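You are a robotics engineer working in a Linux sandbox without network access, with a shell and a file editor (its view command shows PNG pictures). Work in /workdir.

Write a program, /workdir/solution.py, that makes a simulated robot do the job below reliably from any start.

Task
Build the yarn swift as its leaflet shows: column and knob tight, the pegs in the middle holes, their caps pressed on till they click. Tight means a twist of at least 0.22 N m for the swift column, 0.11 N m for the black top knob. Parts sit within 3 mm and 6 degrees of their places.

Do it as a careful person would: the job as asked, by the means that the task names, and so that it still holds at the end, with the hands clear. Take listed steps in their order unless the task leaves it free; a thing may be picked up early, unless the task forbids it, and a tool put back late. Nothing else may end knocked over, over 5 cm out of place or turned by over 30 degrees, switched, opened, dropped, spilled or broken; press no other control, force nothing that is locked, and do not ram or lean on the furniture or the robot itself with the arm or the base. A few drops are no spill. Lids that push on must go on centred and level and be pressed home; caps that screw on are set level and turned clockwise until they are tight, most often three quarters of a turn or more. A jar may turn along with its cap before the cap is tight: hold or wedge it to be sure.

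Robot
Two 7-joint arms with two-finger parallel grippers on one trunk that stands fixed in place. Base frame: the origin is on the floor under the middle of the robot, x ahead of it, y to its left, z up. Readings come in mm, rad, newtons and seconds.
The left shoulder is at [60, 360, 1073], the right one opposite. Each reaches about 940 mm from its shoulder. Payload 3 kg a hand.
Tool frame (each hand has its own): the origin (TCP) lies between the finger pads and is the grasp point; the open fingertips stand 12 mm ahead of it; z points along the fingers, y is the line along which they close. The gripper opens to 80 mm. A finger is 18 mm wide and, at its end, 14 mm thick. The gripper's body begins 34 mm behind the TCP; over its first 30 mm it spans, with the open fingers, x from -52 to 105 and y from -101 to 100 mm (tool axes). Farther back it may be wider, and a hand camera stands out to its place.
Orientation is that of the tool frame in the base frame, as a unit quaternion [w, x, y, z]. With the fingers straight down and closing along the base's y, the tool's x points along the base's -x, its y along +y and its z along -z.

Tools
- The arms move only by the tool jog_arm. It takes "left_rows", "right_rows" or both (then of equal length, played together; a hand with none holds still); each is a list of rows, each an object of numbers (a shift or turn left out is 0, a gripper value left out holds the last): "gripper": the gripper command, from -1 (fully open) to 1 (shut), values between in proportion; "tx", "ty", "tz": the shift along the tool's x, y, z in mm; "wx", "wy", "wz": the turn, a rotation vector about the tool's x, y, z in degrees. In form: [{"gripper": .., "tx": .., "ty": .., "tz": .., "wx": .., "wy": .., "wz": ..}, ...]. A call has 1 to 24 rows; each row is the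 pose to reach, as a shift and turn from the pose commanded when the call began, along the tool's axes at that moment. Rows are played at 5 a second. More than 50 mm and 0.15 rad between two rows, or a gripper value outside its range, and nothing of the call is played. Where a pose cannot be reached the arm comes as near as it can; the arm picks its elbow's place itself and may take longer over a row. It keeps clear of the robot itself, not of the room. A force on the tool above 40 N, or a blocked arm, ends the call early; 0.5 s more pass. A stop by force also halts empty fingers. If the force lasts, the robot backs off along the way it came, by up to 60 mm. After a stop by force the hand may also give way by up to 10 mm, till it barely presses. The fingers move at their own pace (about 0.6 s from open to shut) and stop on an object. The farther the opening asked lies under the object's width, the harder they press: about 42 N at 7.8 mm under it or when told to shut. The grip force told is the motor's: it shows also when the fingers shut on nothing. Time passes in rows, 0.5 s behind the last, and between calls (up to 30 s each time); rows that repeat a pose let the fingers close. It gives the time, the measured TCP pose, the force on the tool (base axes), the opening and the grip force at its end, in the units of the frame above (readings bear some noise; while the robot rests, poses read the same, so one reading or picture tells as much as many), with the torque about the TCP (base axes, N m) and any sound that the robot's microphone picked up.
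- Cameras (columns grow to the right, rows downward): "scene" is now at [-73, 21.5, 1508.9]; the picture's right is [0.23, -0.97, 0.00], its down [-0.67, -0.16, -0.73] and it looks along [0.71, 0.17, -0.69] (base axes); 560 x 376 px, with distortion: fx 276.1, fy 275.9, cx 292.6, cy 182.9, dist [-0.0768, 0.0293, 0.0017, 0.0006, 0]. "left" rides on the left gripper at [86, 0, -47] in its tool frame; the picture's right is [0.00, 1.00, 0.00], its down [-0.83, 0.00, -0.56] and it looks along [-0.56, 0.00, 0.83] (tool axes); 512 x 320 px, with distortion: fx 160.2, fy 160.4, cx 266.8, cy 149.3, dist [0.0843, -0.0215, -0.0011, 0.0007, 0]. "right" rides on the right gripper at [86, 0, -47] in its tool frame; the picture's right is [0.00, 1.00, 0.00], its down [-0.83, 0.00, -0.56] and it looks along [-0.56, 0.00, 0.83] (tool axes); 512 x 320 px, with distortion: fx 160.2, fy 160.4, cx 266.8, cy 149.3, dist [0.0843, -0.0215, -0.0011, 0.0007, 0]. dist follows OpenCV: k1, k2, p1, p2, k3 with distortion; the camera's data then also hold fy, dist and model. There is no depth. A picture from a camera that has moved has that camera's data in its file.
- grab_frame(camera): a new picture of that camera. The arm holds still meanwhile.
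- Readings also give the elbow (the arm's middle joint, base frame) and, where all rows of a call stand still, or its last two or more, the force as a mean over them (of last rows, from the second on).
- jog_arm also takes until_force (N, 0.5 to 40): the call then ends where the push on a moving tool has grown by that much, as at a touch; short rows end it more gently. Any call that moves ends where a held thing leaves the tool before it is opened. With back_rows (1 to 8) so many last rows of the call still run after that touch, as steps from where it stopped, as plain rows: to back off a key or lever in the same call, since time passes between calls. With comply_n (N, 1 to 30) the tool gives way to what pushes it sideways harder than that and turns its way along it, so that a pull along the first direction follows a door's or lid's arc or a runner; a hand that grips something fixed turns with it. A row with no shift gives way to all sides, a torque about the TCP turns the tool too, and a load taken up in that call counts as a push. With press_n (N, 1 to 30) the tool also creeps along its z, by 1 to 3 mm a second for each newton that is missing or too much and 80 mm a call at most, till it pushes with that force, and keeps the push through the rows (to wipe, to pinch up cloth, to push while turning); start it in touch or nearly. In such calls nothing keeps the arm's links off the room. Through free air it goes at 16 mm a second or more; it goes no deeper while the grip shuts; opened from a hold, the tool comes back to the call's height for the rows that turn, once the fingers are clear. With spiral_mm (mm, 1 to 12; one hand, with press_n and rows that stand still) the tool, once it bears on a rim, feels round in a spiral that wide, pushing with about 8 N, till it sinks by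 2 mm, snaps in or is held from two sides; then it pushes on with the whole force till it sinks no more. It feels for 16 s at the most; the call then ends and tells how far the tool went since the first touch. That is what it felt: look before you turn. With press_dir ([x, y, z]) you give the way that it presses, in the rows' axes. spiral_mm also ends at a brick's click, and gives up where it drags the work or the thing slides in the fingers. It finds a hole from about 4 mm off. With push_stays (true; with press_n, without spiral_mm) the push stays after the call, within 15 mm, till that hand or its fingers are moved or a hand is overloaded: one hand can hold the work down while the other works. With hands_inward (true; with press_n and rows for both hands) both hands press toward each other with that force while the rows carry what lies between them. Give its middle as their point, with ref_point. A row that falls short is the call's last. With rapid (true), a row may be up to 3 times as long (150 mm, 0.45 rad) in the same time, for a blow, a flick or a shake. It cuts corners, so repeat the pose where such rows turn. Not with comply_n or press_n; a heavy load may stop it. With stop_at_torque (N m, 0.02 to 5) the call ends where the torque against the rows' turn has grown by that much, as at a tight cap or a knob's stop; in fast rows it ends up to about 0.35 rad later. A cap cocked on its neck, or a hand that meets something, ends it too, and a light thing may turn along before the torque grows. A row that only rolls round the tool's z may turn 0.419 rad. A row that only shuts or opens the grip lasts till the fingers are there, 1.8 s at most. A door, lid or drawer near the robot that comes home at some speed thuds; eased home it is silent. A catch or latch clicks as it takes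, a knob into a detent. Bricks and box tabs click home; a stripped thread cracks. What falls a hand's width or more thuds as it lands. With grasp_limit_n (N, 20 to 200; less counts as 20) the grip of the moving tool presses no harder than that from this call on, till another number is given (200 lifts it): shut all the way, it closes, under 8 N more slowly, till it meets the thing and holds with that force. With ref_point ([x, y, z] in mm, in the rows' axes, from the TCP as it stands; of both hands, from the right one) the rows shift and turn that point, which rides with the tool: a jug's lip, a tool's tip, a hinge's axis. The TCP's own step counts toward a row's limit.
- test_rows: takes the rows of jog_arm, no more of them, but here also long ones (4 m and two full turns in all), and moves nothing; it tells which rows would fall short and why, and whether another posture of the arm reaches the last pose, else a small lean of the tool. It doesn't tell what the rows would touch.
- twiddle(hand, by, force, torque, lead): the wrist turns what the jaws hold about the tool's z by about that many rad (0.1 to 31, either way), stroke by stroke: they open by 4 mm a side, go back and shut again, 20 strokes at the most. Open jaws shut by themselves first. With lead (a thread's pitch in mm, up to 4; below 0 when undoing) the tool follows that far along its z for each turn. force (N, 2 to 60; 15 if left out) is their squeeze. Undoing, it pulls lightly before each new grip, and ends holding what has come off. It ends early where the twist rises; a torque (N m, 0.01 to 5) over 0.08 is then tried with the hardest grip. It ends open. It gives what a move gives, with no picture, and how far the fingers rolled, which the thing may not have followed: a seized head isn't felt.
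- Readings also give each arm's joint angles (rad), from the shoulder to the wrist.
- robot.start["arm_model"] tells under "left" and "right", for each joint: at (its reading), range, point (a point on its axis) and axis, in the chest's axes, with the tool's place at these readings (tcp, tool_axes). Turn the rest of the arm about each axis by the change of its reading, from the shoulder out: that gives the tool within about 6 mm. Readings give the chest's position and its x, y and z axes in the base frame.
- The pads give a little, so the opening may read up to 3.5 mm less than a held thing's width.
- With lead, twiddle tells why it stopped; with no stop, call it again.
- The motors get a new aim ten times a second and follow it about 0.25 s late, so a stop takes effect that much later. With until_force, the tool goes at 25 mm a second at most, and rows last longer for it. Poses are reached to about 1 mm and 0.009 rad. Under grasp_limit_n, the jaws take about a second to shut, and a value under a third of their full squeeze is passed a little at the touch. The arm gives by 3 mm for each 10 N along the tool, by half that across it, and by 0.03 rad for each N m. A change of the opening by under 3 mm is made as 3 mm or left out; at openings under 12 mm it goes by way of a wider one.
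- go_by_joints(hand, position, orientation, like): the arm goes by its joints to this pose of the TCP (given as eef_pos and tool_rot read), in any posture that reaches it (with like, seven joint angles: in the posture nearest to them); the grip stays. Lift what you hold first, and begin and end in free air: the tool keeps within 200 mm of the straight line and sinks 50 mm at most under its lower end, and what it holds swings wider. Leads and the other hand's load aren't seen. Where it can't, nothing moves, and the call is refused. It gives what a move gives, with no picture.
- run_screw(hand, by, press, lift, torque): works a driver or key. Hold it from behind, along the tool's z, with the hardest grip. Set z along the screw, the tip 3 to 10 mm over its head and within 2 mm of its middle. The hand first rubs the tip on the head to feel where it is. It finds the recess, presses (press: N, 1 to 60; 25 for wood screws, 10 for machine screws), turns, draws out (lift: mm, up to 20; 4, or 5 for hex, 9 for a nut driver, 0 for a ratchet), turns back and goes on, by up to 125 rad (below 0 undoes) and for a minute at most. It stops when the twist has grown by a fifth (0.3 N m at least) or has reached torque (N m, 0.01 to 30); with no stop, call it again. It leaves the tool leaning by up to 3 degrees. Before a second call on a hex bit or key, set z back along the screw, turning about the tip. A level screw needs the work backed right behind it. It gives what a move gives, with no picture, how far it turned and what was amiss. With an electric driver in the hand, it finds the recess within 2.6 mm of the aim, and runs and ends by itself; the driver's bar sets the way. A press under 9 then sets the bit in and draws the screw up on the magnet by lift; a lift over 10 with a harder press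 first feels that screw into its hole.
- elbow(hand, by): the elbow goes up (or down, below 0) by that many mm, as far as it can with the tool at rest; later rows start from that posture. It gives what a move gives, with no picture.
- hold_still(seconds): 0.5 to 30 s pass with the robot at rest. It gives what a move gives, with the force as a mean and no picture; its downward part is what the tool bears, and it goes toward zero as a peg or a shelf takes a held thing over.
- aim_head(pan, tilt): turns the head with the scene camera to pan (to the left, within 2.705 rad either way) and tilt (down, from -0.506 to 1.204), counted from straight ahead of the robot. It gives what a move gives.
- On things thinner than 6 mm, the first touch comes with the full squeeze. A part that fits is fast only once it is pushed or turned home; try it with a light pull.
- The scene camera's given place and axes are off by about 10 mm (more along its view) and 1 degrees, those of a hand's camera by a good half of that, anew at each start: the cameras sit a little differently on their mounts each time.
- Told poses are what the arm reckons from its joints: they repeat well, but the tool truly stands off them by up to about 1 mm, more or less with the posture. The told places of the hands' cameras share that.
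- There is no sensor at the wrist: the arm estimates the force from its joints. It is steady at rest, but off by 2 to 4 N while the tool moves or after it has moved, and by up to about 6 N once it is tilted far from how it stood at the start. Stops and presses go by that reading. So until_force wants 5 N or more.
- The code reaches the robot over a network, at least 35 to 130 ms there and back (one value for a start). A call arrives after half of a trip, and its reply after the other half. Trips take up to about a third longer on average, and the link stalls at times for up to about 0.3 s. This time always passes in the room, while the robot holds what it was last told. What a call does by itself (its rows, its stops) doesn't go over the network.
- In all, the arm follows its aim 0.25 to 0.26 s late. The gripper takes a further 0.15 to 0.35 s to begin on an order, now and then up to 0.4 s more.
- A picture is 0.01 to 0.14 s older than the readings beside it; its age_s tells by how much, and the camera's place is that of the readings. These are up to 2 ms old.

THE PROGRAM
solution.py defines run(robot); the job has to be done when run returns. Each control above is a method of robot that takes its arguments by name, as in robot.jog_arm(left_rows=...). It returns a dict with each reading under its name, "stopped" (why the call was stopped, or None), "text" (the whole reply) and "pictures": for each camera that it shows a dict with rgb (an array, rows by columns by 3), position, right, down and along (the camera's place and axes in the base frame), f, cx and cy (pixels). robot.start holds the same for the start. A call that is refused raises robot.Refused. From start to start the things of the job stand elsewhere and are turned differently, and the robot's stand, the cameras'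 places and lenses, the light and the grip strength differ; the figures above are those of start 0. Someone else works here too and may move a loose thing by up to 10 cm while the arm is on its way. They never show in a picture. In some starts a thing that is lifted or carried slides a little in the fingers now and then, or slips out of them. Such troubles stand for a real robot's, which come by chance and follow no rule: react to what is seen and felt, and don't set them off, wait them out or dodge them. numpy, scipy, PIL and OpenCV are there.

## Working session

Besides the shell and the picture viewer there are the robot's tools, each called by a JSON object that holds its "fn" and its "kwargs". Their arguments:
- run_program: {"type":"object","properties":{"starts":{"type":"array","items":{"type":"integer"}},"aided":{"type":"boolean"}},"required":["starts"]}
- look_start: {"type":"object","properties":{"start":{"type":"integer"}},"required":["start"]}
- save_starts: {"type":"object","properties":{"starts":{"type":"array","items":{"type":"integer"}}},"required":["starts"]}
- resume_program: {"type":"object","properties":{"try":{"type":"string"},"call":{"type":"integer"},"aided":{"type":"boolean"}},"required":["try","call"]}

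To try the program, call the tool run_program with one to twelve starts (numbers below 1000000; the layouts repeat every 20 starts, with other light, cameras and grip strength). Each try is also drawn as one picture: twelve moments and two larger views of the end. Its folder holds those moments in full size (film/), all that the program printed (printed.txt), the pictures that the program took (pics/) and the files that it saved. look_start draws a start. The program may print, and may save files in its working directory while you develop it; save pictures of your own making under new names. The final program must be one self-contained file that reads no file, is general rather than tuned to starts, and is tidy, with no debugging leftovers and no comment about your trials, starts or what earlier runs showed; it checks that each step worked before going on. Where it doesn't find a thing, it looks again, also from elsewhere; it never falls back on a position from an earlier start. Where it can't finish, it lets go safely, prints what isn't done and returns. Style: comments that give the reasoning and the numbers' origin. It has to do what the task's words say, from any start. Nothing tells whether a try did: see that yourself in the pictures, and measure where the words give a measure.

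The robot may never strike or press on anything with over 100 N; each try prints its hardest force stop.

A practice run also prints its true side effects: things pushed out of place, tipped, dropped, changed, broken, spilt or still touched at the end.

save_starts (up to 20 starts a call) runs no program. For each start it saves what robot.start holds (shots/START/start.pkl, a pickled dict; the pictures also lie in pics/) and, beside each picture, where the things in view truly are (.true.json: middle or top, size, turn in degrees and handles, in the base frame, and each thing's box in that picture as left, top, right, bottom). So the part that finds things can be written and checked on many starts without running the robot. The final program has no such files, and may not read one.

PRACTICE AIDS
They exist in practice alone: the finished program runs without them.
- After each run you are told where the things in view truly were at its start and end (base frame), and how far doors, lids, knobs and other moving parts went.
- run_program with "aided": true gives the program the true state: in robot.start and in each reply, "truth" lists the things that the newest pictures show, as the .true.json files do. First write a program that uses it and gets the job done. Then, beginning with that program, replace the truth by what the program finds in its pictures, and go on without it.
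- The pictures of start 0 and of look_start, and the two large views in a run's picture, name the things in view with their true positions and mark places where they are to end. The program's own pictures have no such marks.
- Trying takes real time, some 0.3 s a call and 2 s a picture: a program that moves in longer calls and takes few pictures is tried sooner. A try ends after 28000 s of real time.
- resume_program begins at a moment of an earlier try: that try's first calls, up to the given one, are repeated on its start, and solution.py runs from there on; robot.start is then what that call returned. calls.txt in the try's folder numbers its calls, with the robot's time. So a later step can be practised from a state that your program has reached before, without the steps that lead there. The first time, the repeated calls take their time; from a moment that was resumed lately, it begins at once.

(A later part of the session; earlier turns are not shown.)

```bash
cd /workdir; cat src/e_table.py src/f_find.py src/g_arm.py
```

```text
# ---------------------------------------------------------------------------- finding the bench

def likeliest_bench(views):
    """A score and the bench's pose.  The pictures are flattened onto the top's plane, where its
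    front and side edges and the leaflet's foot form a known figure round a plain grey field
    with some reddish wood in it.  The bench scores over 3, other things less."""
    step, half = 5.0, 900.0
    centre = np.array([700.0, 100.0])
    grid = plane_grid(flat(*centre), (-half, half), (-half, half), step)
    size = grid.shape[0]
    fields, cover = np.zeros((size, size, 6), np.float32), np.zeros((size, size), np.float32)
    for view in views:
        image, valid = view.rectify(grid, cv2.GaussianBlur(np.log(view.rgb + 12), (0, 0), 0.7))
        valid = cv2.erode(valid.astype(np.uint8), np.ones((3, 3))).astype(np.float32)
        gx, gy = (cv2.Sobel(image, cv2.CV_32F, *d).mean(-1) / 8 for d in ((0, 1), (1, 0)))
        # Faint and strong edges count nearly alike: the light varies a great deal.
        power = gx * gx + gy * gy + 0.025 ** 2
        grey = np.exp(-(np.ptp(image, axis=-1) / 0.35) ** 2) * 0.025 ** 2 / power
        red = image[..., 0] - image[..., 1]
        wood = np.clip((red - np.median(red[valid > 0]) - 0.15) / 0.1, 0, 1)
        layers = [(gx * gx - gy * gy) / power, 2 * gx * gy / power,
                  gx / np.sqrt(power + 0.06 ** 2), gy / np.sqrt(power + 0.06 ** 2), grey, wood]
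        fields += np.stack(layers, -1) * valid[..., None]
        cover += valid
    fields /= np.maximum(cover, 1.5)[..., None]

    def mean_over(image, x_range, y_range):
        """For each place of the bench's corner, the mean over a box of the bench's frame."""
        (x0, x1), (y0, y1) = ([int(round(v / step)) for v in r] for r in (x_range, y_range))
        mean = cv2.blur(image, (y1 - y0 + 1, x1 - x0 + 1), anchor=(0, 0),
                        borderType=cv2.BORDER_CONSTANT)
        return np.roll(mean, (-x0, -y0), (0, 1))

    found = []
    for yaw in np.arange(-70, 70.1, 1.5) * DEG:
        c, s = math.cos(yaw), math.sin(yaw)
        middle = size / 2
        warp = np.array([[c, s, middle * (1 - c - s)], [-s, c, middle * (1 - c + s)]])
        f = [cv2.warpAffine(fields[..., k], warp, (size, size), flags=cv2.WARP_INVERSE_MAP
                            | cv2.INTER_LINEAR) for k in range(6)]
        across = f[0] * math.cos(2 * yaw) + f[1] * math.sin(2 * yaw)
        front, side = (cv2.blur(m, (3, 3)) for m in (across, -across))
        foot = cv2.blur(f[2] * c + f[3] * s, (3, 3))
        score = (mean_over(front, (0, 0), (0, TABLE_WIDTH))
                 + 2 * mean_over(foot, (LEAFLET_X, LEAFLET_X), LEAFLET_Y)
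                 + mean_over(side, (0, 450), (0, 0))
                 + mean_over(side, (0, 450), (TABLE_WIDTH, TABLE_WIDTH))
                 + mean_over(f[4], (10, LEAFLET_X - 10), (10, TABLE_WIDTH - 10)))
        # The feet and the rack cover about a tenth of the top's right and middle.
        for y_range in ((60, 250), (250, 480)):
            score += 7 * np.minimum(mean_over(f[5], (60, 300), y_range), 0.07)
        score = score[:-int(TABLE_DEPTH / step), :-int(TABLE_WIDTH / step)]
        i, j = np.unravel_index(score.argmax(), score.shape)
        corner = centre + rot(UP * yaw)[:2, :2] @ (np.array([i, j]) * step - half)
        found.append((float(score[i, j]), flat(*corner, yaw)))
    return max(found, key=lambda item: item[0])


# ---------------------------------------------------------------------------- finding the parts

LYING_FLAT = np.array([6, 6, 0, 0, 0, 4 * DEG])   # the play of a thing on the bench
FROM_AFAR, FROM_NEAR = (8, 5, 3, 2, 1.5), (3, 3, 2, 1.5)    # search reaches of a fit, in pixels
MAP_STEP, MAP_EDGE = 3.0, 30.0


def leaflet_on(frame, lean):
    return Thing(LEAFLET, frame @ pose((LEAFLET_X + 1, sum(LEAFLET_Y) / 2, 0), rot((0, lean, 0))))


def overlaps(thing, other, depth=3.0):
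    """Whether two things would stand in each other by more than that."""
    if abs(thing.place[2] - other.place[2]) > 30:
        return False
    points = apply(inv(other.pose) @ thing.pose, ground(thing.kind, 0, step=6))[:, :2]
    half = np.array(other.kind.size[:2]) / 2 - depth
    if other.kind.is_bar:
        return bool((np.abs(points) < half).all(1).any())
    return bool((np.linalg.norm(points, axis=1) < half[0]).any())


def colour_map(views, bench, colour, levels, known=()):
    """The mean likeness to a colour in the pictures, flattened onto planes at these heights.
    Known things of that colour are left out."""
    total = cover = 0.0
    for level, view in itertools.product(levels, views):
        grid = plane_grid(bench.frame, (-MAP_EDGE, TABLE_DEPTH + 10),
                          (-MAP_EDGE, TABLE_WIDTH + MAP_EDGE), MAP_STEP, level)
        eye = view.camera[:3, 3]
        image, valid = view.rectify(grid, view.likeness(colour))
        valid[valid] = ~hidden_by(bench.leaflet, eye, grid[valid], 2.0)
        for thing in known:
            if thing.kind.colour == colour:
                lit = valid & (image > 0)
                image[lit] *= ~hidden_by(thing, eye, 2 * grid[lit] - eye, 2.0)
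        weight = valid / dot(grid - eye, grid - eye)[..., 0]
        total, cover = total + weight * image, cover + weight
    return (total / (cover + 1e-6)).astype(np.float32)


def patches(mean, bench, length, width, count):
    """Poses on the bench where a colour map shows a patch of that size, the clearest first."""
    span = math.ceil((length / 2 + 12) / MAP_STEP)
    x, y = np.mgrid[-span:span + 1, -span:span + 1] * MAP_STEP
    yaws = np.arange(0, 180, 3) * DEG if length > width else [0.0]
    scores = []
    for yaw in yaws:
        c, s = math.cos(yaw), math.sin(yaw)
        beyond = (np.maximum(np.abs(c * x + s * y) - length / 2, np.abs(c * y - s * x) - width / 2)
                  if length > width else np.hypot(x, y) - width / 2)
        inner, outer = beyond < -1, (beyond > 2) & (beyond < 11)
        scores.append(cv2.filter2D(mean, -1, inner / inner.sum() - outer / outer.sum()))
    score, yaw = np.max(scores, 0), np.take(yaws, np.argmax(scores, 0))
    score[:, int((TABLE_WIDTH + 12 + MAP_EDGE) / MAP_STEP):] = 0    # the neighbour's table
    peaks = np.argwhere((score == cv2.dilate(score, np.ones((9, 9)))) & (score > 0.04))
    return [bench.frame @ flat(*(MAP_STEP * np.array(peak) - MAP_EDGE), yaw[peak], 0)
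            for peak in sorted(map(tuple, peaks), key=lambda peak: -score[peak])[:count]]


def guesses(views, bench, kind, count):
    """Places where a standing part's colour shows in its size and form."""
    levels = {COLUMN: (8, 22, 36), PEG: (35, 55, 75)}.get(kind, [0.8 * kind.size[2]])
    found = []
    for m in patches(colour_map(views, bench, kind.colour, levels), bench, *kind.size[:2], 200):
        guess = Thing(kind, m)
        if len(found) < count and not any(overlaps(guess, other, 6.0) for other in found):
            found.append(guess)
    return found


def nearest_views(views, thing, count=5):
    shown = [view for view in views if view.project(thing.place[None])[1][0]]
    return sorted(shown, key=lambda view: math.dist(view.camera[:3, 3], thing.place))[:count]


def find(views, bench, kinds, scene):
    """Looks for one part of each listed kind that stands free on the bench.  All guesses are
    fitted and compete, so that a place goes to the kind that explains it best."""
    rated = []
    for kind in dict.fromkeys(kinds):
        for thing in guesses(views, bench, kind, kinds.count(kind) + (3 if kind.is_bar else 7)):
            if not any(overlaps(thing, other, 6.0) for other in scene):
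                near = nearest_views(views, thing)
                adjust(near, [[thing]], scene, LYING_FLAT, reaches=FROM_AFAR)
                rated.append((Evidence(near, thing, scene), thing))
    found, wanted = [], list(kinds)
    for evidence, thing in sorted(rated, key=lambda item: -item[0].score):
        free = not any(overlaps(thing, other) for other in scene + found)
        if thing.kind in wanted and evidence.score > 0.25 and evidence.seen > 8 and free:
            wanted.remove(thing.kind)
            found.append(thing)
    return found


def find_rack(views, bench, scene):
    """The rack with its four pegs, or nothing.  The pegs hide much of it, so it is found by
    them: any two neighbours in the row leave three ways to place it."""
    tips = guesses(views, bench, PEG, 14)
    rated = []
    for a, b in itertools.combinations(tips, 2):
        step = b.place - a.place
        if abs(np.linalg.norm(step) - RACK_PITCH) < 7:
            for middle in (a.place + k * step for k in (-0.5, 0.5, 1.5)):
                rack = Thing(RACK, flat(*middle[:2], math.atan2(step[1], step[0])))
                pegs = [Thing(PEG, rack.pose @ pose((x, 0, 6))) for x in RACK_HOLES]
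                votes = sum(min(apart(peg.pose, tip.pose) for tip in tips) < 9 for peg in pegs)
                if (not any(overlaps(rack, other) for other in scene)
                        and all(apart(rack.pose, group[0].pose) > 9 for _, group in rated)):
                    rated.append((votes, [rack, *pegs]))
    best, best_score = [], 0.25
    for _, group in sorted(rated, key=lambda item: -item[0])[:4]:
        near = nearest_views(views, group[0], 7)
        adjust(near, [group], scene + group, LYING_FLAT, reaches=FROM_AFAR)
        score = min(Evidence(near, thing, scene + group).score for thing in group[1:])
        if score > best_score:
            best, best_score = group, score
    return best


def level_frame(thing, height):
    """A level frame on the point of a thing's axis at that height."""
    return flat(*apply(thing.pose, (0, 0, height))[:2], yaw_of(thing.pose), thing.place[2])


def nudge(views, thing, scene, play=LYING_FLAT, schedules=(FROM_NEAR,)):
    """Fits a thing that can only have shifted and turned on what it lies on."""
    pivot = Thing(thing.kind, level_frame(thing, thing.kind.size[2] / 2), False)
    best_fit(views, [[pivot, thing]], scene, play, schedules)


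def resting(kind, lean):
    """Pose of a part that leans so far, with its middle over the origin and touching the floor."""
    m = pose(rotation=rot((0, lean, 0)))
    middle, lowest = Thing(kind, m).middle, apply(m, kind.shape.points)[:, 2].min()
    return shifted(m, (-middle[0], 0, -lowest * (lean != 0)))


def fallen_guesses(views, bench, kind, scene):
    """Poses in which a dropped part may lie: on the bench, on a bar or on the swift's arms."""
    length, width, height = kind.size
    found = []
    for floor, count in ((0, 4), (22, 2), (88, 2)):
        def places(level, *size):
            mean = colour_map(views, bench, kind.colour, [floor + level], scene)
            return [raised(m, floor) for m in patches(mean, bench, *size, count)]

        if kind is PEG:
            found += [m @ flat(0, 0, yaw, 0) @ resting(kind, math.pi / 2)
                      for m in places(10, height, width) for yaw in (0, math.pi)]
            found += places(40, width, width)[:2 * (floor == 0)]
            continue
        for m in places(min(0.8 * height, 25), length, width):
            found.append(m)
            if kind in (CAP, KNOB):
                found.append(m @ resting(kind, math.pi))
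            if kind in (CAP, KNOB, COLUMN):
                # The column is found by its wooden end, 20 off its middle.
                side = shifted(resting(kind, math.pi / 2), (20 * (kind is COLUMN), 0, 0))
                found += [m @ flat(0, 0, yaw * DEG, 0) @ side for yaw in range(0, 360, 45)]
    return found


def find_fallen(views, bench, kind, scene, seats):
    """The likeliest pose of a part that may lie anyhow, and the evidence for it.  It may also
    have dropped onto one of its seats."""
    def fit(thing, play, reaches):
        near = nearest_views(views, thing)
        pivot = Thing(kind, flat(*thing.middle[:2], yaw_of(thing.pose), thing.middle[2]), False)
        adjust(near, [[pivot, thing]], scene, play, reaches=reaches)
        twin = any(other.kind is kind and math.dist(other.middle, thing.middle) < 11
                   for other in scene)
        evidence = Evidence(near, thing, scene)
        return (evidence.score + 0.5 * evidence.edges) * (not twin), thing, evidence

    loose = np.array([6, 6, 3, 2 * DEG, 6 * DEG, 4 * DEG if kind.is_bar else 15 * DEG])
    rated = [fit(Thing(kind, m), loose, FROM_AFAR)
             for m in seats + fallen_guesses(views, bench, kind, scene)]
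    rated = [fit(thing, 2 * loose, FROM_AFAR[1:])
             for _, thing, _ in sorted(rated, key=lambda item: -item[0])[:6]]
    return max(rated, key=lambda item: item[0], default=(0, None, None))[1:]


def tidy_pose(thing):
    """Rounds a fitted pose off to the plain way of lying that it is near to, if any."""
    kind, middle, lean, axis = thing.kind, thing.middle, tilt_of(thing.pose), thing.pose[:3, 2]
    yaw = yaw_of(thing.pose) if kind.is_bar else math.atan2(axis[1], axis[0])
    for plain, near in ((0, 2.5 if kind.is_bar else 14), (90, 7), (180, 20)):
        if abs(lean - plain * DEG) < near * DEG:
            lean = plain * DEG
    if lean == 0 or not kind.is_bar:
        m = flat(*middle[:2], yaw) @ resting(kind, lean)
        height = middle[2] - Thing(kind, m).middle[2]
        floor = min((0, 18, 20, 22, 88), key=lambda floor: abs(floor - height))
        thing.pose = raised(m, floor if abs(floor - height) < 3 else height)


# ---------------------------------------------------------------------------- the arms

DOWN = np.diag([-1.0, 1.0, -1.0])
# From the arm model: shoulder to elbow, elbow to wrist, wrist to the tool's axis, along that
# axis to the TCP, and the angle between the elbow-wrist line and the forearm's own axis.
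UPPER_ARM, FOREARM, WRIST_OFFSET, TOOL_LENGTH, FOREARM_KINK = 326.6, 392.8, 88.0, 207.0, 0.211
ROLL_MIDDLE, ROLL_HALF_RANGE = -0.785, 2.862
ROW_TURN, ROW_ROLL = 0.14, 0.40    # just under jog_arm's limits for one row


def tool_pose(position, yaw, tilt=0.0):
    """Fingers down with the camera facing along `yaw`; a positive tilt raises the camera."""
    return pose(position, rot(UP * yaw) @ rot((0, tilt, 0)) @ DOWN)


def yaw_and_lean(m):
    """A tool's orientation as a turn about the vertical and then a lean (rotation vector)."""
    axis = cross(-UP, m[:3, 2])
    lean = unit(axis) * math.atan2(np.linalg.norm(axis), -m[2, 2])
    level = rot(-lean) @ m[:3, :3]
    return math.atan2(-level[1, 0], -level[0, 0]), lean


@dataclass
class Posture:
    wrist: np.ndarray
    elbow: np.ndarray
    wrist_axis: np.ndarray
    slack: np.ndarray    # how far the arm is from being stretched
    bend: np.ndarray
    roll: np.ndarray     # from the middle of the last joint's range

    def possible(self, slack):
        """Whether the joints keep within their ranges, which for the bend is -0.58 to 3.12."""
        return ((self.slack > slack) & (self.slack < 480) & (self.bend > -0.52) & (self.bend < 2.8)
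                & (np.abs(self.roll) < ROLL_HALF_RANGE - 0.2))


class Hand:
    """One arm: what it can reach, its readings and its elementary moves."""

    def __init__(self, robot, name):
        self.robot, self.name = robot, name
        self.side = 1 if name == "left" else -1
        self.shoulder = np.array([60.0, 360.0 * self.side, 1073.0])
        self.mount = NOMINAL_MOUNT.copy()
        self.load = None               # the part that it holds, posed in the tool's frame
        self.mishaps = []              # the tool's poses in moves that went wrong
        self.clicks = 0                # how many it has heard
        self.read(robot.start)
        self.aim = self.pose.copy()    # the commanded pose, from which jog_arm's rows count

    def posture(self, poses):
        """Wrist and elbow places, the wrist's axis, its bend and the last joint's roll, with
        the elbow up."""
        x, z = poses[..., :3, 0], poses[..., :3, 2]
        flange = poses[..., :3, 3] - TOOL_LENGTH * z - self.shoulder
        offset = in_plane = unit(cross(z, cross(UP, unit(flange * (1, 1, 0)))))
        for _ in range(3):
            wrist = flange - WRIST_OFFSET * offset
            span, along = np.linalg.norm(wrist, axis=-1, keepdims=True), unit(wrist)
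            up = unit(UP - along[..., 2:] * along)
            angle = np.arccos(np.clip((FOREARM ** 2 + span ** 2 - UPPER_ARM ** 2)
                                      / (2 * FOREARM * span), -1, 1))
            axis = np.cos(angle + FOREARM_KINK) * along - np.sin(angle + FOREARM_KINK) * up
            across = axis - dot(axis, z) * z
            sign = np.where(dot(across, in_plane) < 0, -1, 1)
            offset = unit(sign * across + 0.1 * in_plane)
        elbow = wrist - FOREARM * (np.cos(angle) * along - np.sin(angle) * up)
        bend = sign * np.arccos(np.clip(dot(axis, z), -1, 1))
        roll = self.side * np.arctan2(dot(cross(offset, x), z), -dot(offset, x))
        return Posture(wrist + self.shoulder, elbow + self.shoulder, cross(offset, z),
                       UPPER_ARM + FOREARM - span[..., 0], bend[..., 0],
                       wrap(roll[..., 0] - ROLL_MIDDLE))

    def suits(self, poses):
        """Which poses are fit to be planned: the last joint of a leaning hand winds on as it is
        lifted, and a pose that went wrong twice is not tried again."""
        good = np.abs(self.posture(raised(poses, 170)).roll) < ROLL_HALF_RANGE - 0.22
        near = [(np.linalg.norm(poses[:, :3, 3] - m[:3, 3], axis=1) < 8)
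                & (np.einsum("nij,ij->n", poses[:, :3, :3], m[:3, :3]) > 2.9) for m in self.mishaps]
        return good & (sum(near) < 2)

    def bearing(self, point):
        return math.atan2(point[1] - self.shoulder[1], point[0] - self.shoulder[0])

    def between(self, start, end, step, step_turn=ROW_TURN):
        """Poses along a straight move that eases in and out.  The hand turns the way round
        that its last joint allows."""
        (yaw, lean), (end_yaw, end_lean) = yaw_and_lean(start), yaw_and_lean(end)
        rolls = self.posture(np.array([start, end])).roll
        expected = (self.side * (rolls[1] - rolls[0])
                    + wrap(self.bearing(end[:3, 3]) - self.bearing(start[:3, 3])))
        turn = expected + wrap(end_yaw - yaw - expected)
        shift = end[:3, 3] - start[:3, 3]
        rows = max(np.linalg.norm(shift) / step,
                   math.hypot(turn, np.linalg.norm(end_lean - lean)) / step_turn)
        steps = [1.0] if rows <= 0.5 else [0.5] + [1.0] * math.ceil(rows - 1) + [0.5]
        return [pose(start[:3, 3] + f * shift,
                     rot(lean + f * (end_lean - lean)) @ rot(UP * (yaw + f * turn)) @ DOWN)
                for f in np.cumsum(steps) / sum(steps)]

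    def read(self, reply):
        w, *xyz = reply[self.name + "_tool_rot"]
        self.pose = pose(reply[self.name + "_eef_pos"], Rotation.from_quat([*xyz, w]).as_matrix())
        self.opening = reply[self.name + "_opening"]
        self.force = np.array(reply[self.name + "_ft_force"], float)
        self.twist = reply[self.name + "_wrist_torque"][2]
        self.elbow = np.array(reply[self.name + "_elbow"], float)
        self.stopped, sounds = reply["stopped"], reply["text"].partition("heard:")[2]
        self.clicks += "snap" in sounds or "click" in sounds

    def send(self, rows, **options):
        self.read(self.robot.jog_arm(**{self.name + "_rows": rows}, **options))
        if self.stopped:
            self.aim = self.pose.copy()

    def play(self, poses, width=None, **options):
        """Goes through the poses; False if the robot stopped on the way."""
        while poses:
            # 21 rows keep the turn of one call under half a revolution.
            batch, poses = poses[:21], poses[21:]
            rows = []
            for step in inv(self.aim) @ np.array(batch):
                values = [*step[:3, 3], *rotvec(step) / DEG]
                rows.append(dict(zip(("tx", "ty", "tz", "wx", "wy", "wz"), map(float, values))))
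            if width is not None:
                rows[0]["gripper"] = 1 - width / 40
            self.send(rows, **options)
            if self.stopped:
                return False
            self.aim = batch[-1]
        return True

    def error(self, goal):
        """Distance from a pose, with a degree counted as a millimetre."""
        off = inv(goal) @ self.pose
        return max(np.linalg.norm(off[:3, 3]), np.linalg.norm(rotvec(off)) / DEG)

    def move(self, *goals, step=40.0, width=None, **options):
        """A move through free air by straight legs; raises Trouble if it doesn't get there."""
        poses = []
        for start, end in zip((self.aim, *goals), goals):
            # The arm lags behind its aim; a row's rest at each corner keeps it from cutting across.
            if not np.allclose(start, end, atol=1e-3) or not poses:
                poses += poses[-1:] + self.between(start, end, step)
        for _ in range(3):
            if not self.play(poses, width, **options):
                raise Trouble(f"the {self.name} hand was stopped: {self.stopped}")
            if self.error(goals[-1]) < 2.0:
                # The arm rests within half a millimetre of its aim, either way, so leaning the
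                # reckoned aim toward the readings averages both the scatter and the drift out.
                off = inv(self.aim) @ self.pose
                self.aim = self.aim @ pose(0.3 * off[:3, 3], rot(0.3 * rotvec(off)))
                return
            self.aim = self.pose.copy()
            poses = self.between(self.aim, goals[-1], min(step, 15.0))
            poses.append(poses[-1])
        raise Trouble(f"the {self.name} hand fell short by {self.error(goals[-1]):.0f} mm")

    def glide(self, goal, step, **options):
        """A slow, straight move that may end against something."""
        return self.play(self.between(self.aim, goal, step) + [goal], **options)

    def retreat(self, height):
        """Goes up as well as it can, wherever a trouble has left it."""
        self.glide(drawn_in(self, raised(self.aim, height)), 12)
        if self.error(self.aim) > 2:
            self.aim = self.pose.copy()

    def lag(self):
        """How far the hand is held up over its aim."""
        return self.pose[2, 3] - self.aim[2, 3]

    def roll(self, angle, advance=0.0, step=ROW_ROLL):
        """Turns about the tool's axis (clockwise from above) and advances along it."""
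        count = max(math.ceil(abs(angle) / step), 1)
        self.send([{"wz": angle / DEG * k / count, "tz": advance * k / count}
                   for k in range(1, count + 1)])
        if self.stopped:
            raise Trouble(f"the {self.name} hand was stopped: {self.stopped}")
        self.aim = self.aim @ pose((0, 0, advance), rot(UP * angle))

    def roll_to(self, goal):
        """Goes to an upright pose that differs from the present one mostly by a roll."""
        rolls = self.posture(np.array([self.aim, goal])).roll
        self.roll(self.side * (rolls[0] - rolls[1]))
        self.move(goal, step=5)

    def press(self, force, depth):
        """Sinks by small steps till it pushes that hard or hears a click; False if it sinks by
        more than `depth` instead.  The arm gives 0.3 mm per N or more."""
        free, floor, clicks = self.force[2], self.pose[2, 3] - depth, self.clicks
        for _ in range(20):
            missing = force - (self.force[2] - free)
            if missing < 2 or self.clicks > clicks:
                return True
            step = np.clip(0.3 * missing, 1, 2.5)
            if self.pose[2, 3] < floor or not self.glide(raised(self.aim, -step), 6):
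                break
        return False

    def mean_twist(self, step, count):
        """Rolls on by steps and averages the torque: each move leaves its reading off anew, by
        about 0.1 N m."""
        twists = []
        for _ in range(count):
            self.roll(step)
            twists.append(self.twist)
        return float(np.mean(twists))

    def raise_elbow(self):
        """The arm lets its elbow wander; reach and clearances are reckoned with it up."""
        if math.dist(self.elbow, self.posture(self.pose).elbow) > 55:
            self.read(self.robot.elbow(hand=self.name, by=200))

    def holds(self, kind):
        """The pads give, so a held part reads up to 3.5 mm narrower than it is."""
        return -4 < self.opening - kind.grip_width < 2

    def keeps_load(self):
        """Whether the load is still there, if only by its thinnest end, which is 6 wide."""
        return self.load is not None and 3 < self.opening < self.load.kind.grip_width + 6

    def check_load(self):
        if not self.keeps_load():
            raise Trouble(f"the {self.load.kind.name} slipped out of the fingers")

    def load_points(self):
        """Points over its load's bottom and top, in the tool's frame."""
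        if self.load is None:
            return None
        kind = self.load.kind
        return apply(self.load.pose, np.vstack([ground(kind, 0, z) for z in (0, kind.size[2])]))

    def grip(self, width=0.0, limit=200.0):
        self.send([{"gripper": 1 - width / 40}], grasp_limit_n=limit)

    def look(self):
        return View(self.robot.grab_frame(camera=self.name)["pictures"][self.name], self)
```

```bash
cd /workdir; cat src/h_room.py; sed -n 1,260p src/i_plan.py
```

```text
# ---------------------------------------------------------------------------- keeping clear

# Points on the gripper in the tool's frame: palm, its far corners, the plug on one side, and
# the camera with its bracket on the other.  The wrist and forearm are taken as balls.
BODY_POINTS = np.vstack([box_points((-21, -7, 7, 21), np.linspace(-101, 101, 17), (-34,)),
                         box_points((-24, 24), np.linspace(-101, 101, 13), (-70, -105)),
                         box_points((-30, 30), (60, 93), (-145,)),
                         box_points((-53, -38), (-16, 0, 16), (-45, -77)),
                         box_points((36, 52), (-12, 0, 12), (-55,)),
                         box_points((66, 80, 95, 110), (-15, 0, 15), (-31, -68))])
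FINGER_GAP, BODY_GAP, BALL = 1.5, 5.0, 53.0    # the least that is kept; a ball's radius is 50
# The next table holds another kit.  Its nearest tall parts (x, y, radius; up to 115 high) and its
# leaflet, measured in the bench's frame:
NEXT_KIT = ((107, 727, 20), (197, 714, 20), (278, 724, 13))
NEXT_LEAFLET = pose((306, 946, 0), rot((0, 7 * DEG, 0)))
CELL, MAP_X, MAP_Y, DEEP = 2.5, (-250.0, 600.0), (-350.0, 950.0), -80.0


@functools.lru_cache
def finger_points(opening):
    half = opening / 2
    one = np.vstack([box_points((-9, -3, 3, 9), (half, half + 7, half + 14), (12,)),
                     box_points((-10, 0, 10), (half, half + 16), (0, -8)),
                     box_points((-11, 0, 11), (half + 22,), (-16,)),
                     box_points((-11, 0, 11), (half + 27,), (-26,))])
    return np.vstack([one, one * (1, -1, 1)])


class Bench:
    """The bench with what stands fixed round it, as height maps for fingers, body and balls:
    each obstacle is widened by the gap to be kept, plus a margin."""

    def __init__(self, frame, leaflet, margin):
        self.frame, self.leaflet, self.margin = frame, leaflet, margin
        grid = plane_grid(np.eye(4), MAP_X, MAP_Y, CELL)
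        x, y = grid[..., 0], grid[..., 1]
        self.maps = np.zeros((3, *x.shape), np.float32)
        for height, gap in zip(self.maps, np.add((FINGER_GAP, BODY_GAP, BALL), 2 * margin)):
            height[y > TABLE_WIDTH + 20 - gap] = 30
            height[y > TABLE_WIDTH + 85 - gap] = 70
            for post_x, post_y, radius in NEXT_KIT:
                height[np.hypot(x - post_x, y - post_y) < radius + gap] = 120
            for sheet in (inv(frame) @ leaflet.pose, NEXT_LEAFLET):
                local = apply(inv(flat(*sheet[:2, 3], yaw_of(sheet), 0)), grid)
                beside = np.maximum(np.abs(local[..., 1]) - LEAFLET.size[1] / 2, 0)
                back = local[..., 0] + 2 + np.sqrt(np.maximum(gap ** 2 - beside ** 2, 0))
                face = np.minimum(back / math.tan(max(tilt_of(sheet) - DEG, DEG)), 310)
                np.maximum(height, face * (beside < gap), out=height)
            height[x > TABLE_DEPTH + 5 - gap] = 2000    # the wall
        # The gripper's body may hang down in front of the bench.
        self.maps[1][(x < -BODY_GAP - 2 * margin) & (self.maps[1] == 0)] = DEEP
        self.maps[2] += BALL

    def tight(self):
        return Bench(self.frame, self.leaflet, 0.0)


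@functools.lru_cache(maxsize=200)
def relief(kind, pose_bytes, margin):
    """The three height maps of a part at a pose in the bench's frame, and the window of the
    bench's maps that they belong in."""
    pieces, m = [], np.frombuffer(pose_bytes).reshape(4, 4)
    for low, high, is_round in kind.shape.solids:
        corners = apply(m, box_points(*zip(low, high)))
        upright = is_round and tilt_of(m) < 0.2
        outline = corners.mean(0, keepdims=True) if upright else corners
        pieces.append((corners[:, 2].max(), (outline[:, :2] - (MAP_X[0], MAP_Y[0])) / CELL,
                       upright * (high[0] - low[0]) / 2 + margin))
    spread, pad = np.vstack([outline for _, outline, _ in pieces]), (BALL + margin + 20) / CELL
    size = np.diff([MAP_X, MAP_Y])[:, 0] / CELL
    first = np.clip(spread.min(0) - pad, 0, size - 1).astype(int)
    last = np.clip(spread.max(0) + pad, 1, size).astype(int)
    maps = np.full((3, *(last - first)), DEEP, np.float32)
    # A ball's underside is followed in steps.
    rings = (0, 18, 30, 39, 46, 50, BALL)
    ball = [(outer, math.sqrt(BALL ** 2 - inner ** 2)) for inner, outer in zip(rings, rings[1:])]
    for height, steps in zip(maps, ([(FINGER_GAP, 0)], [(BODY_GAP, 0)], ball)):
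        grown = [(top + up, outline, (radius + gap) / CELL)
                 for top, outline, radius in pieces for gap, up in steps]
        for top, outline, radius in sorted(grown, key=lambda piece: piece[0]):
            cells = ((outline - first)[:, ::-1] * 16).astype(np.int32)
            if len(cells) == 1:
                cv2.circle(height, cells[0].tolist(), int(radius * 16), top, -1, shift=4)
            else:
                hull = cv2.convexHull(cells)
                cv2.fillConvexPoly(height, hull, top, shift=4)
                cv2.polylines(height, [hull], True, top, max(round(2 * radius), 1), shift=4)
    return maps, (slice(None), *map(slice, first, last))


class Room:
    """The bench with some things on it.  Nothing is taken to overhang, so whatever is clear at
    a pose is also clear all the way up from it."""

    def __init__(self, bench, things, berth=0.0):
        self.bench, self.things = bench, things
        self.into, self.maps = inv(bench.frame), bench.maps.copy()
        for thing in things:
            maps, window = relief(thing.kind, (self.into @ thing.pose).tobytes(),
                                  bench.margin + berth)
            np.maximum(self.maps[window], maps, out=self.maps[window])

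    def headroom(self, points, layer):
        """Least height of each row of points (in the bench's frame) over what is under them."""
        height = self.maps[layer]
        i, j = ((points[..., k] * (1 / CELL) + (0.5 - low / CELL)).astype(np.int32).clip(0, n - 1)
                for k, low, n in zip((0, 1), (MAP_X[0], MAP_Y[0]), height.shape))
        return (points[..., 2] - height.take(i * height.shape[1] + j)).min(-1)

    def riding(self, poses, points, layer):
        """The same for points that ride on each of some poses."""
        m = (self.into @ poses)[:, :3].astype(np.float32)
        spread = m.reshape(-1, 4) @ np.vstack([points.T, np.ones(len(points))]).astype(np.float32)
        return self.headroom(spread.reshape(-1, 3, len(points)).transpose(0, 2, 1), layer)

    def clear(self, hand, poses, opening, slack=4.0, above=0.0, load=None):
        """Which tool poses a hand can take with that much room left under it and under the
        points of its load."""
        arm = hand.posture(poses)
        good = arm.possible(slack)
        # The wrist's housing and the forearm's bridge stand out to the arm's left.
        back = unit(arm.elbow - arm.wrist)
        balls = [arm.wrist + a * arm.wrist_axis + b * back
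                 for a, b in ((-10, 0), (30, 0), (75, 0), (60, 80), (60, 160), (0, 260))]
        balls += [poses[:, :3, 3] - z * poses[:, :3, 2] for z in (160, 210, 260)]
        good &= self.headroom(apply(self.into, np.stack(balls, 1)), 2) > above
        for points, layer, least in ((finger_points(opening), 0, above),
                                     (BODY_POINTS, 1, above + 5), (load, 1, above)):
            if points is not None and good.any():
                good[good] = self.riding(poses[good], points, layer) > least
        return good

    def usable(self, hand, poses, opening, slack=4.0):
        """Which poses are clear and also fit to be planned."""
        good = self.clear(hand, poses, opening, slack)
        good[good] = hand.suits(poses[good])
        return good

    def best(self, hand, poses, opening, cost=0.0):
        """The usable pose among a round of turns that is farthest from blocked ones, or None."""
        good = self.usable(hand, poses, opening)
        if not good.any():
            return None
        cost = cost + cramped(good, 2) + 0.2 * np.abs(hand.posture(poses).roll)
        return poses[np.argmin(np.where(good, cost, np.inf))]

    def route(self, hand, goal, opening):
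        """Corners of a way for the hand: up, across as low as is clear, and down.  The arm strays
        a little at speed, so whatever stands within 20 mm of the way is passed over.  If the
        leaflet or the arm's reach forbids a straight way, it bends toward the front of the
        bench; so it does, without the margin, to get into a tight corner."""
        start, load = hand.aim, hand.load_points()
        levels = max(min(start[2, 3], goal[2, 3]), TABLE_Z + 50) + np.arange(0, 330, 22)
        front = -self.bench.frame[:3, 0]
        for bench, backs in ((self.bench, (0, 50, 100, 160, 240)), (self.bench.tight, (100, 50))):
            room = Room(bench, self.things, 20.0)
            for back, level in itertools.product(backs, levels):
                ends = [drawn_in(hand, raised(m, max(level - m[2, 3], 0))) for m in (start, goal)]
                bends = [shifted(m, back * front) for m in ends]
                for used in (bends, bends[:1], bends[1:]) if back else [[]]:
                    corners = [ends[0], *used, ends[1]]
                    way = [m for leg in zip(corners, corners[1:])
                           for m in hand.between(*leg, 12, 0.07)]
                    if room.clear(hand, np.array(ends[:1] + way), opening, 2.0, 18.0, load).all():
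                        return corners + [goal]
        raise Trouble(f"no clear way for the {hand.name} hand")


def cramped(good, span):
    """For each pose of a round of turns, how near the blocked ones are."""
    return sum(~np.roll(good, k, -1) / abs(k) for k in range(-span, span + 1) if k)


def drawn_in(hand, m, slack=5.0):
    """The pose, pulled toward the shoulder as far as it takes to reach it."""
    for _ in range(3):
        short = max(slack - hand.posture(m).slack, 0)
        m = shifted(m, -1.05 * short * heading(hand.bearing(m[:3, 3])))
    return m


# ---------------------------------------------------------------------------- planning

# The leaflet's steps, with each part's seats in the studded foot's frame.  The heights follow
# from the parts: feet 22, column 40, ring 6, arms 20; the knob stops on the spindle's shoulder.
QUARTERS = [k * math.pi / 2 for k in range(4)]
SEATS = {STUDDED_FOOT: [flat(0, 0, 0, 0)], CROSS_FOOT: [flat(0, 0, math.pi / 2, 0)],
         COLUMN: [flat(0, 0, 0, 22)], RING: [flat(0, 0, 0, 62)], PALE_ARM: [flat(0, 0, 0, 68)],
         DARK_ARM: [flat(0, 0, math.pi / 2, 68)], WASHER: [flat(0, 0, 0, 88)],
         KNOB: [flat(0, 0, 0, 93)],
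         PEG: [flat(*PEG_CIRCLE * heading(a)[:2], a, 76) for a in QUARTERS],
         CAP: [flat(*PEG_CIRCLE * heading(a)[:2], a, 148) for a in QUARTERS]}
ORDER = list(SEATS)
YAWS = np.arange(24) * 15 * DEG
TURNS = np.array([flat(0, 0, yaw, 0) for yaw in YAWS])
TILTS = (0, -8, -13, -18, -23, -30, -37, -43, 10, 18, 25, 31, 37, 43, 47, 51)    # degrees
DRAG_LEANS = ((0, 0), (-20, 0), (20, 0), (35, 0), (0, 12), (0, -12))    # tilt and roll in degrees
SPOTS = box_points(range(30, 360, 20), range(30, 650, 20), [0])
WIDE = 44.0    # an opening that clears the column's and the knob's rims by 5 a side
LIFT = 40.0    # takes the swift's feet over any part that lies on the bench


@functools.cache
def grips(kind):
    """Upright tool poses that hold a part fit for mounting, in the part's frame."""
    return TURNS[::12 if kind.is_bar else 1] @ tool_pose((0, 0, kind.grip_height), 0)


def leaning_grip(kind, tilt, stretch):
    """A grip on a round part by a hand that leans, to reach farther or to clear something.  The
    part stays 4.5 inside the pads' edges; with `stretch` it is as far out as that allows."""
    c, s = math.cos(tilt), abs(math.sin(tilt))
    height = max(kind.grip_height, 12 * c + 9 * s + 0.5)
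    top = kind.band[1]
    # These count outward from the fingertip's lowest corner.
    middle, least = 9 * c - 12 * s, 4.5 * (1 - s)
    most = min(18 * c - 4.5, (top - 4 - (height - 12 * c - 9 * s)) * c / (s + 1e-6))
    out = max(least, most if stretch else min(middle, most))
    return tool_pose(((out - middle) * (1 if tilt > 0 else -1), 0, height), 0, tilt)


@functools.cache
def moving_grips(kind):
    """Ways to take a part just to move it: (how, tool poses in its frame, their costs)."""
    if not kind.is_bar:
        styles = [(leaning_grip(kind, tilt * DEG, stretch), abs(tilt) + 25 * stretch)
                  for tilt in TILTS for stretch in (False, True)]
        turns = np.array([flat(0, 0, yaw, 0) for yaw in np.arange(0, 360, 3) * DEG])
        return [("carry", *zip(*[(turns @ grip, cost) for grip, cost in styles]))]
    # Where the hand has no room at a bar's middle, it takes it farther out or leaning, with the
    # fingertips 10 under its top.  The bar would swing in such a grip, so it is dragged.
    end, drags = kind.size[0] / 2 - 6, []
    places = [x for x in np.linspace(-end, end, 21) if abs(x) > 22]    # clear of the notch
    for x, (tilt, roll) in itertools.product(places, DRAG_LEANS):
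        tips = tool_pose((x, 0, kind.size[2] - 10 + 9 * abs(math.sin(tilt * DEG))), 0, tilt * DEG)
        drags.append((tips @ pose(rotation=rot((roll * DEG, 0, 0))) @ pose((0, 0, -12)),
                      40 + abs(x) / 3 + abs(tilt) + 5 * abs(roll)))
    return [("carry", [TURNS[::12] @ tool_pose((0, 0, 13), 0)], [0]),
            ("drag", *zip(*[(TURNS[::12] @ grip, cost) for grip, cost in drags]))]


def rightings(kind, lean, inner):
    """The ways to turn a tumbled part that is held with the tool tilted by `inner` to its axis:
    a name for the way, its cost and the lean that is left.  Close to the bench the hand tilts
    from -15 to 47 degrees, but to -47 with its camera beyond the edge.  Up to 37 degrees a part
    rights itself, unless it is a peg; one that is upside down is first laid on its side."""
    most = 80 if kind.size[2] > 50 else 47
    for goal, least in itertools.product((0, 90) if lean > 110 * DEG else (0,), (-15, -47)):
        last = np.clip(inner / DEG - math.copysign(goal, inner), least, most)
        left = last - inner / DEG
        if abs(left) - goal <= (8 if goal else 0 if kind is PEG else 37):
            yield ("carry", goal, last < -15), 3 * abs(left) - 2 * goal, left * DEG


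@functools.cache
def tumbled_grips(kind, lean):
    """Ways to take a round part that lies on its side or upside down.  It is righted by a hand
    that is tilted one way to take it and the other way to let it go.  Where there is no room for
    that, it is first shifted as it lies."""
    low, high, rest = kind.band[0] + 4, kind.band[1] - 4, resting(kind, lean)
    ways = collections.defaultdict(list)
    for z, tilt, turn in itertools.product({high, low, min(max(kind.grip_height, low), high)},
                                           np.multiply(TILTS, DEG),
                                           range(24) if lean == math.pi else (0, 12)):
        corner = np.array([-9 * np.sign(tilt), 0, 12])    # the fingertip's lowest one
        sunk = -apply(tool_pose((0, 0, 0), 0, tilt), corner)[2]
        share = max(1 - (apply(rest, z * UP)[2] - 1.5) / sunk, 0)
        inner = wrap(tilt + (lean if turn == 12 else -lean))
        grip = tool_pose(z * UP, YAWS[turn], inner) @ pose(-share * corner)
        cost = abs(tilt) / DEG + abs(z - kind.grip_height)
        ways["shift", "across"].append((grip[None], cost, rest))
        for name, extra, left in rightings(kind, lean, inner):
            release = resting(kind, left) @ flat(0, 0, -YAWS[turn], 0)
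            tips = apply(release @ grip, finger_points(kind.grip_width))[:, 2].min()
            ways[name].append((grip[None], cost + extra, raised(release, max(1.5 - tips, 0))))
    for yaw, tilt in itertools.product(YAWS[6::12], TILTS if kind.size[2] < 50 else ()):
        grip = inv(rest) @ tool_pose(Thing(kind, rest).middle + 4 * UP, yaw, tilt * DEG)
        ways["shift", "by its ends"].append((grip[None], 30 + abs(tilt), rest))
    return [(name[0], *zip(*found)) for name, found in ways.items()]


def ways_to_move(thing):
    """As moving_grips, however a thing lies, and with its poses over the place where it goes."""
    kind, lean = thing.kind, tilt_of(thing.pose)
    if not kind.is_bar and lean > 45 * DEG:
        return tumbled_grips(kind, lean)
    ways = moving_grips(kind)
    if kind.is_bar and thing.fallen:
        # Up to 80 off its middle, the pads still hold a bar against its own weight.
        places = list(itertools.product(range(-80, 81, 10), (13, 19, 24), (0, -15, 15, 30)))
        ways = [("carry", [TURNS[::12] @ tool_pose((x, 0, z), 0, t * DEG) for x, z, t in places],
                 np.abs(places).sum(1))]
    return [(*way, [np.eye(4)] * len(way[1])) for way in ways]


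def on_bench(bench, poses, points):
    spread = (inv(bench.frame) @ poses)[:, :2] @ np.insert(points, 3, 1, axis=1).T
    return (spread.min((1, 2)) > 0) & (spread[:, 1].max(1) < TABLE_WIDTH)


def opening_for(kind, bench):
    return kind.grip_width + 8 + 3 * bench.margin


@dataclass
class Move:
    hand: Hand
    thing: Thing
    target: Thing        # the same part where it is to go
    opening: float
    start: np.ndarray    # the tool's pose at either end
    end: np.ndarray
    how: str             # "mount", "carry", "shift", "drag" or, for the whole swift, "lift"
    release: np.ndarray = field(default_factory=lambda: np.eye(4))    # the part over its target

    def way(self):
        """Poses of the part and of the tool wherever the move has them down at the bench."""
        start, end = self.thing.pose, self.target.pose
        if self.how != "drag":
            return np.array([level_frame(self.target, 0)]), np.array([self.start, self.end])
        turn = wrap(yaw_of(end) - yaw_of(start))
        way = np.array([shifted(swung(start, start[:3, 3], f * turn), f * (end - start)[:3, 3])
                        for f in np.linspace(0, 1, 18)])
        return way, way @ inv(start) @ self.start


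class Plan:
    """Decides what to do next.  The bench is crowded and partly beyond an upright hand's reach,
    so it looks ahead to each part's turn; a part that couldn't be mounted from where it lies
    is first moved to where it can."""

    def __init__(self, bench, hands, fixed, loose, seats):
        self.bench, self.hands = bench, hands
        self.fixed, self.loose, self.seats = fixed, loose, seats
        self.known = {}    # mounting moves, by what stands on the bench

    def after(self, move):
        plan = copy.copy(self)
        plan.loose = [thing for thing in self.loose if thing is not move.thing]
        if move.how == "mount":
            plan.fixed = self.fixed + [move.target]
            plan.seats = [seat for seat in self.seats if seat is not move.target]
        else:
            plan.loose.append(move.target)
        return plan

    def things_at(self, kind):
        """What else stands there at a kind's turn; of pegs and caps, any may be the last."""
        step, many = ORDER.index(kind), len(SEATS[kind]) > 1
        return (self.fixed + [seat for seat in self.seats if ORDER.index(seat.kind) < step + many]
                + [thing for thing in self.loose if ORDER.index(thing.kind) > step - many])

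    def placings(self, seat, room):
        """For each hand that can work at a seat, the tool's pose there."""
        kind = seat.kind
        if kind.is_bar:
            wings = ground(kind, 6, 1)
            if room.riding(seat.pose[None], wings[np.abs(wings[:, 0]) > 34], 1)[0] < 0:
                return {}
        poses = raised(seat.pose, 14 if kind in (CROSS_FOOT, DARK_ARM) else 3) @ grips(kind)
        # The camera judges sideways offsets best, and along the arms the fingers can feel.
        askew = 4 * np.abs(TURNS[:, 1, 0]) if kind in (PEG, CAP) else 0.0
        ends = {hand: room.best(hand, poses, opening_for(kind, self.bench), askew)
                for hand in self.hands}
        return {hand: end for hand, end in ends.items() if end is not None}

    def in_the_way(self, kind, poses, margin):
        """Where a part would lie on the ground of feet that are laid before its turn."""
        feet = [seat for seat in self.seats if seat.kind in ORDER[:min(2, ORDER.index(kind))]]
        return Room(self.bench, feet).riding(poses, ground(kind, margin, 1), 1) < 0

    def mounts(self, kind, things):
        """Moves that mount as many parts of a kind as possible, each on a seat of its own."""
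        room, opening = Room(self.bench, self.things_at(kind)), opening_for(kind, self.bench)
        seats = [(seat, self.placings(seat, room)) for seat in self.seats if seat.kind is kind]
        covered = self.in_the_way(kind, np.array([thing.pose for thing in things]), 5)
        options = []
        for thing, is_covered in zip(things, covered):
            poses = level_frame(thing, kind.grip_height) @ grips(kind)
            starts = {hand: room.best(hand, poses, opening)
                      for hand in self.hands if not (is_covered or thing.fallen)}
            options.append([[Move(hand, thing, seat, opening, starts[hand], end, "mount")
                             for hand, end in ends.items() if starts.get(hand) is not None]
                            for seat, ends in seats])
        return max(([row[k][0] for row, k in zip(options, order) if row[k]]
                    for order in itertools.permutations(range(len(seats)), len(things))), key=len)

    def ready(self):
        """The mounting moves that will be possible as things lie now."""
        moves = []
        for kind in ORDER:
            things = [thing for thing in self.loose if thing.kind is kind]
            key = frozenset([*self.things_at(kind), *things, len(things)])
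            if things and key not in self.known:
                self.known[key] = self.mounts(kind, things)
            moves += self.known[key] if things else []
        return moves

    def waiting(self):
        ready = {move.thing for move in self.ready()}
        return sorted((thing for thing in self.loose if thing not in ready),
                      key=lambda thing: ORDER.index(thing.kind))

    def holds(self, thing, others):
        """The best ways for each hand to move a thing from among others, as (cost, move without
        its end), and the room that they fit in.  The margin is given up if need be."""
        ways = ways_to_move(thing)
        for bench in (self.bench, self.bench.tight):
            room, found = Room(bench, [other for other in others if other is not thing]), []
            opening = opening_for(thing.kind, bench)
            for hand, (how, styles, costs, releases) in itertools.product(self.hands, ways):
                poses = (thing.pose @ np.array(styles)).reshape(-1, 4, 4)
                good = room.usable(hand, poses, opening, 2 * bench.margin).reshape(len(styles), -1)
                cost = np.array(costs)[:, None] + 5 * cramped(good, 5 * (not thing.kind.is_bar))
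                cost = np.where(good, cost, np.inf).ravel()
                for k in np.argsort(cost)[:4 if how == "drag" or thing.fallen else 1]:
                    if cost[k] < np.inf:
                        found.append((cost[k], Move(hand, thing, None, opening, poses[k].copy(),
                                                    None, how, releases[k // good.shape[1]])))
            if found:
                break
        return found, room

    def spot_costs(self, thing, poses, room):
        """How bad each place is for a thing: far, cramped, in the way or useless at its turn."""
        kind = thing.kind
        cost = np.linalg.norm(poses[:, :3, 3] - thing.place, axis=1) / 4
        for margin, penalty in ((5, np.inf), (14, 60), (24, 30)):
            points, live = ground(kind, margin, 1), np.isfinite(cost)
            cost[live] += np.where((room.riding(poses[live], points, 1) < 0)
                                   | ~on_bench(self.bench, poses[live], points), penalty, 0)
        live = np.isfinite(cost)
        later = Room(self.bench, [other for other in self.things_at(kind) if other is not thing])
        taken = [move.target for move in self.ready() if move.thing is not thing]
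        seats = [seat for seat in self.seats if seat.kind is kind and seat not in taken]
        tools = (poses[live, None] @ grips(kind)).reshape(-1, 4, 4)
        ways = sum((later.clear(hand, tools, opening_for(kind, self.bench) + 4, 15.0)
                    for hand in {hand for seat in seats for hand in self.placings(seat, later)}),
                   np.zeros(len(tools))).reshape(-1, len(grips(kind))).mean(1)
```

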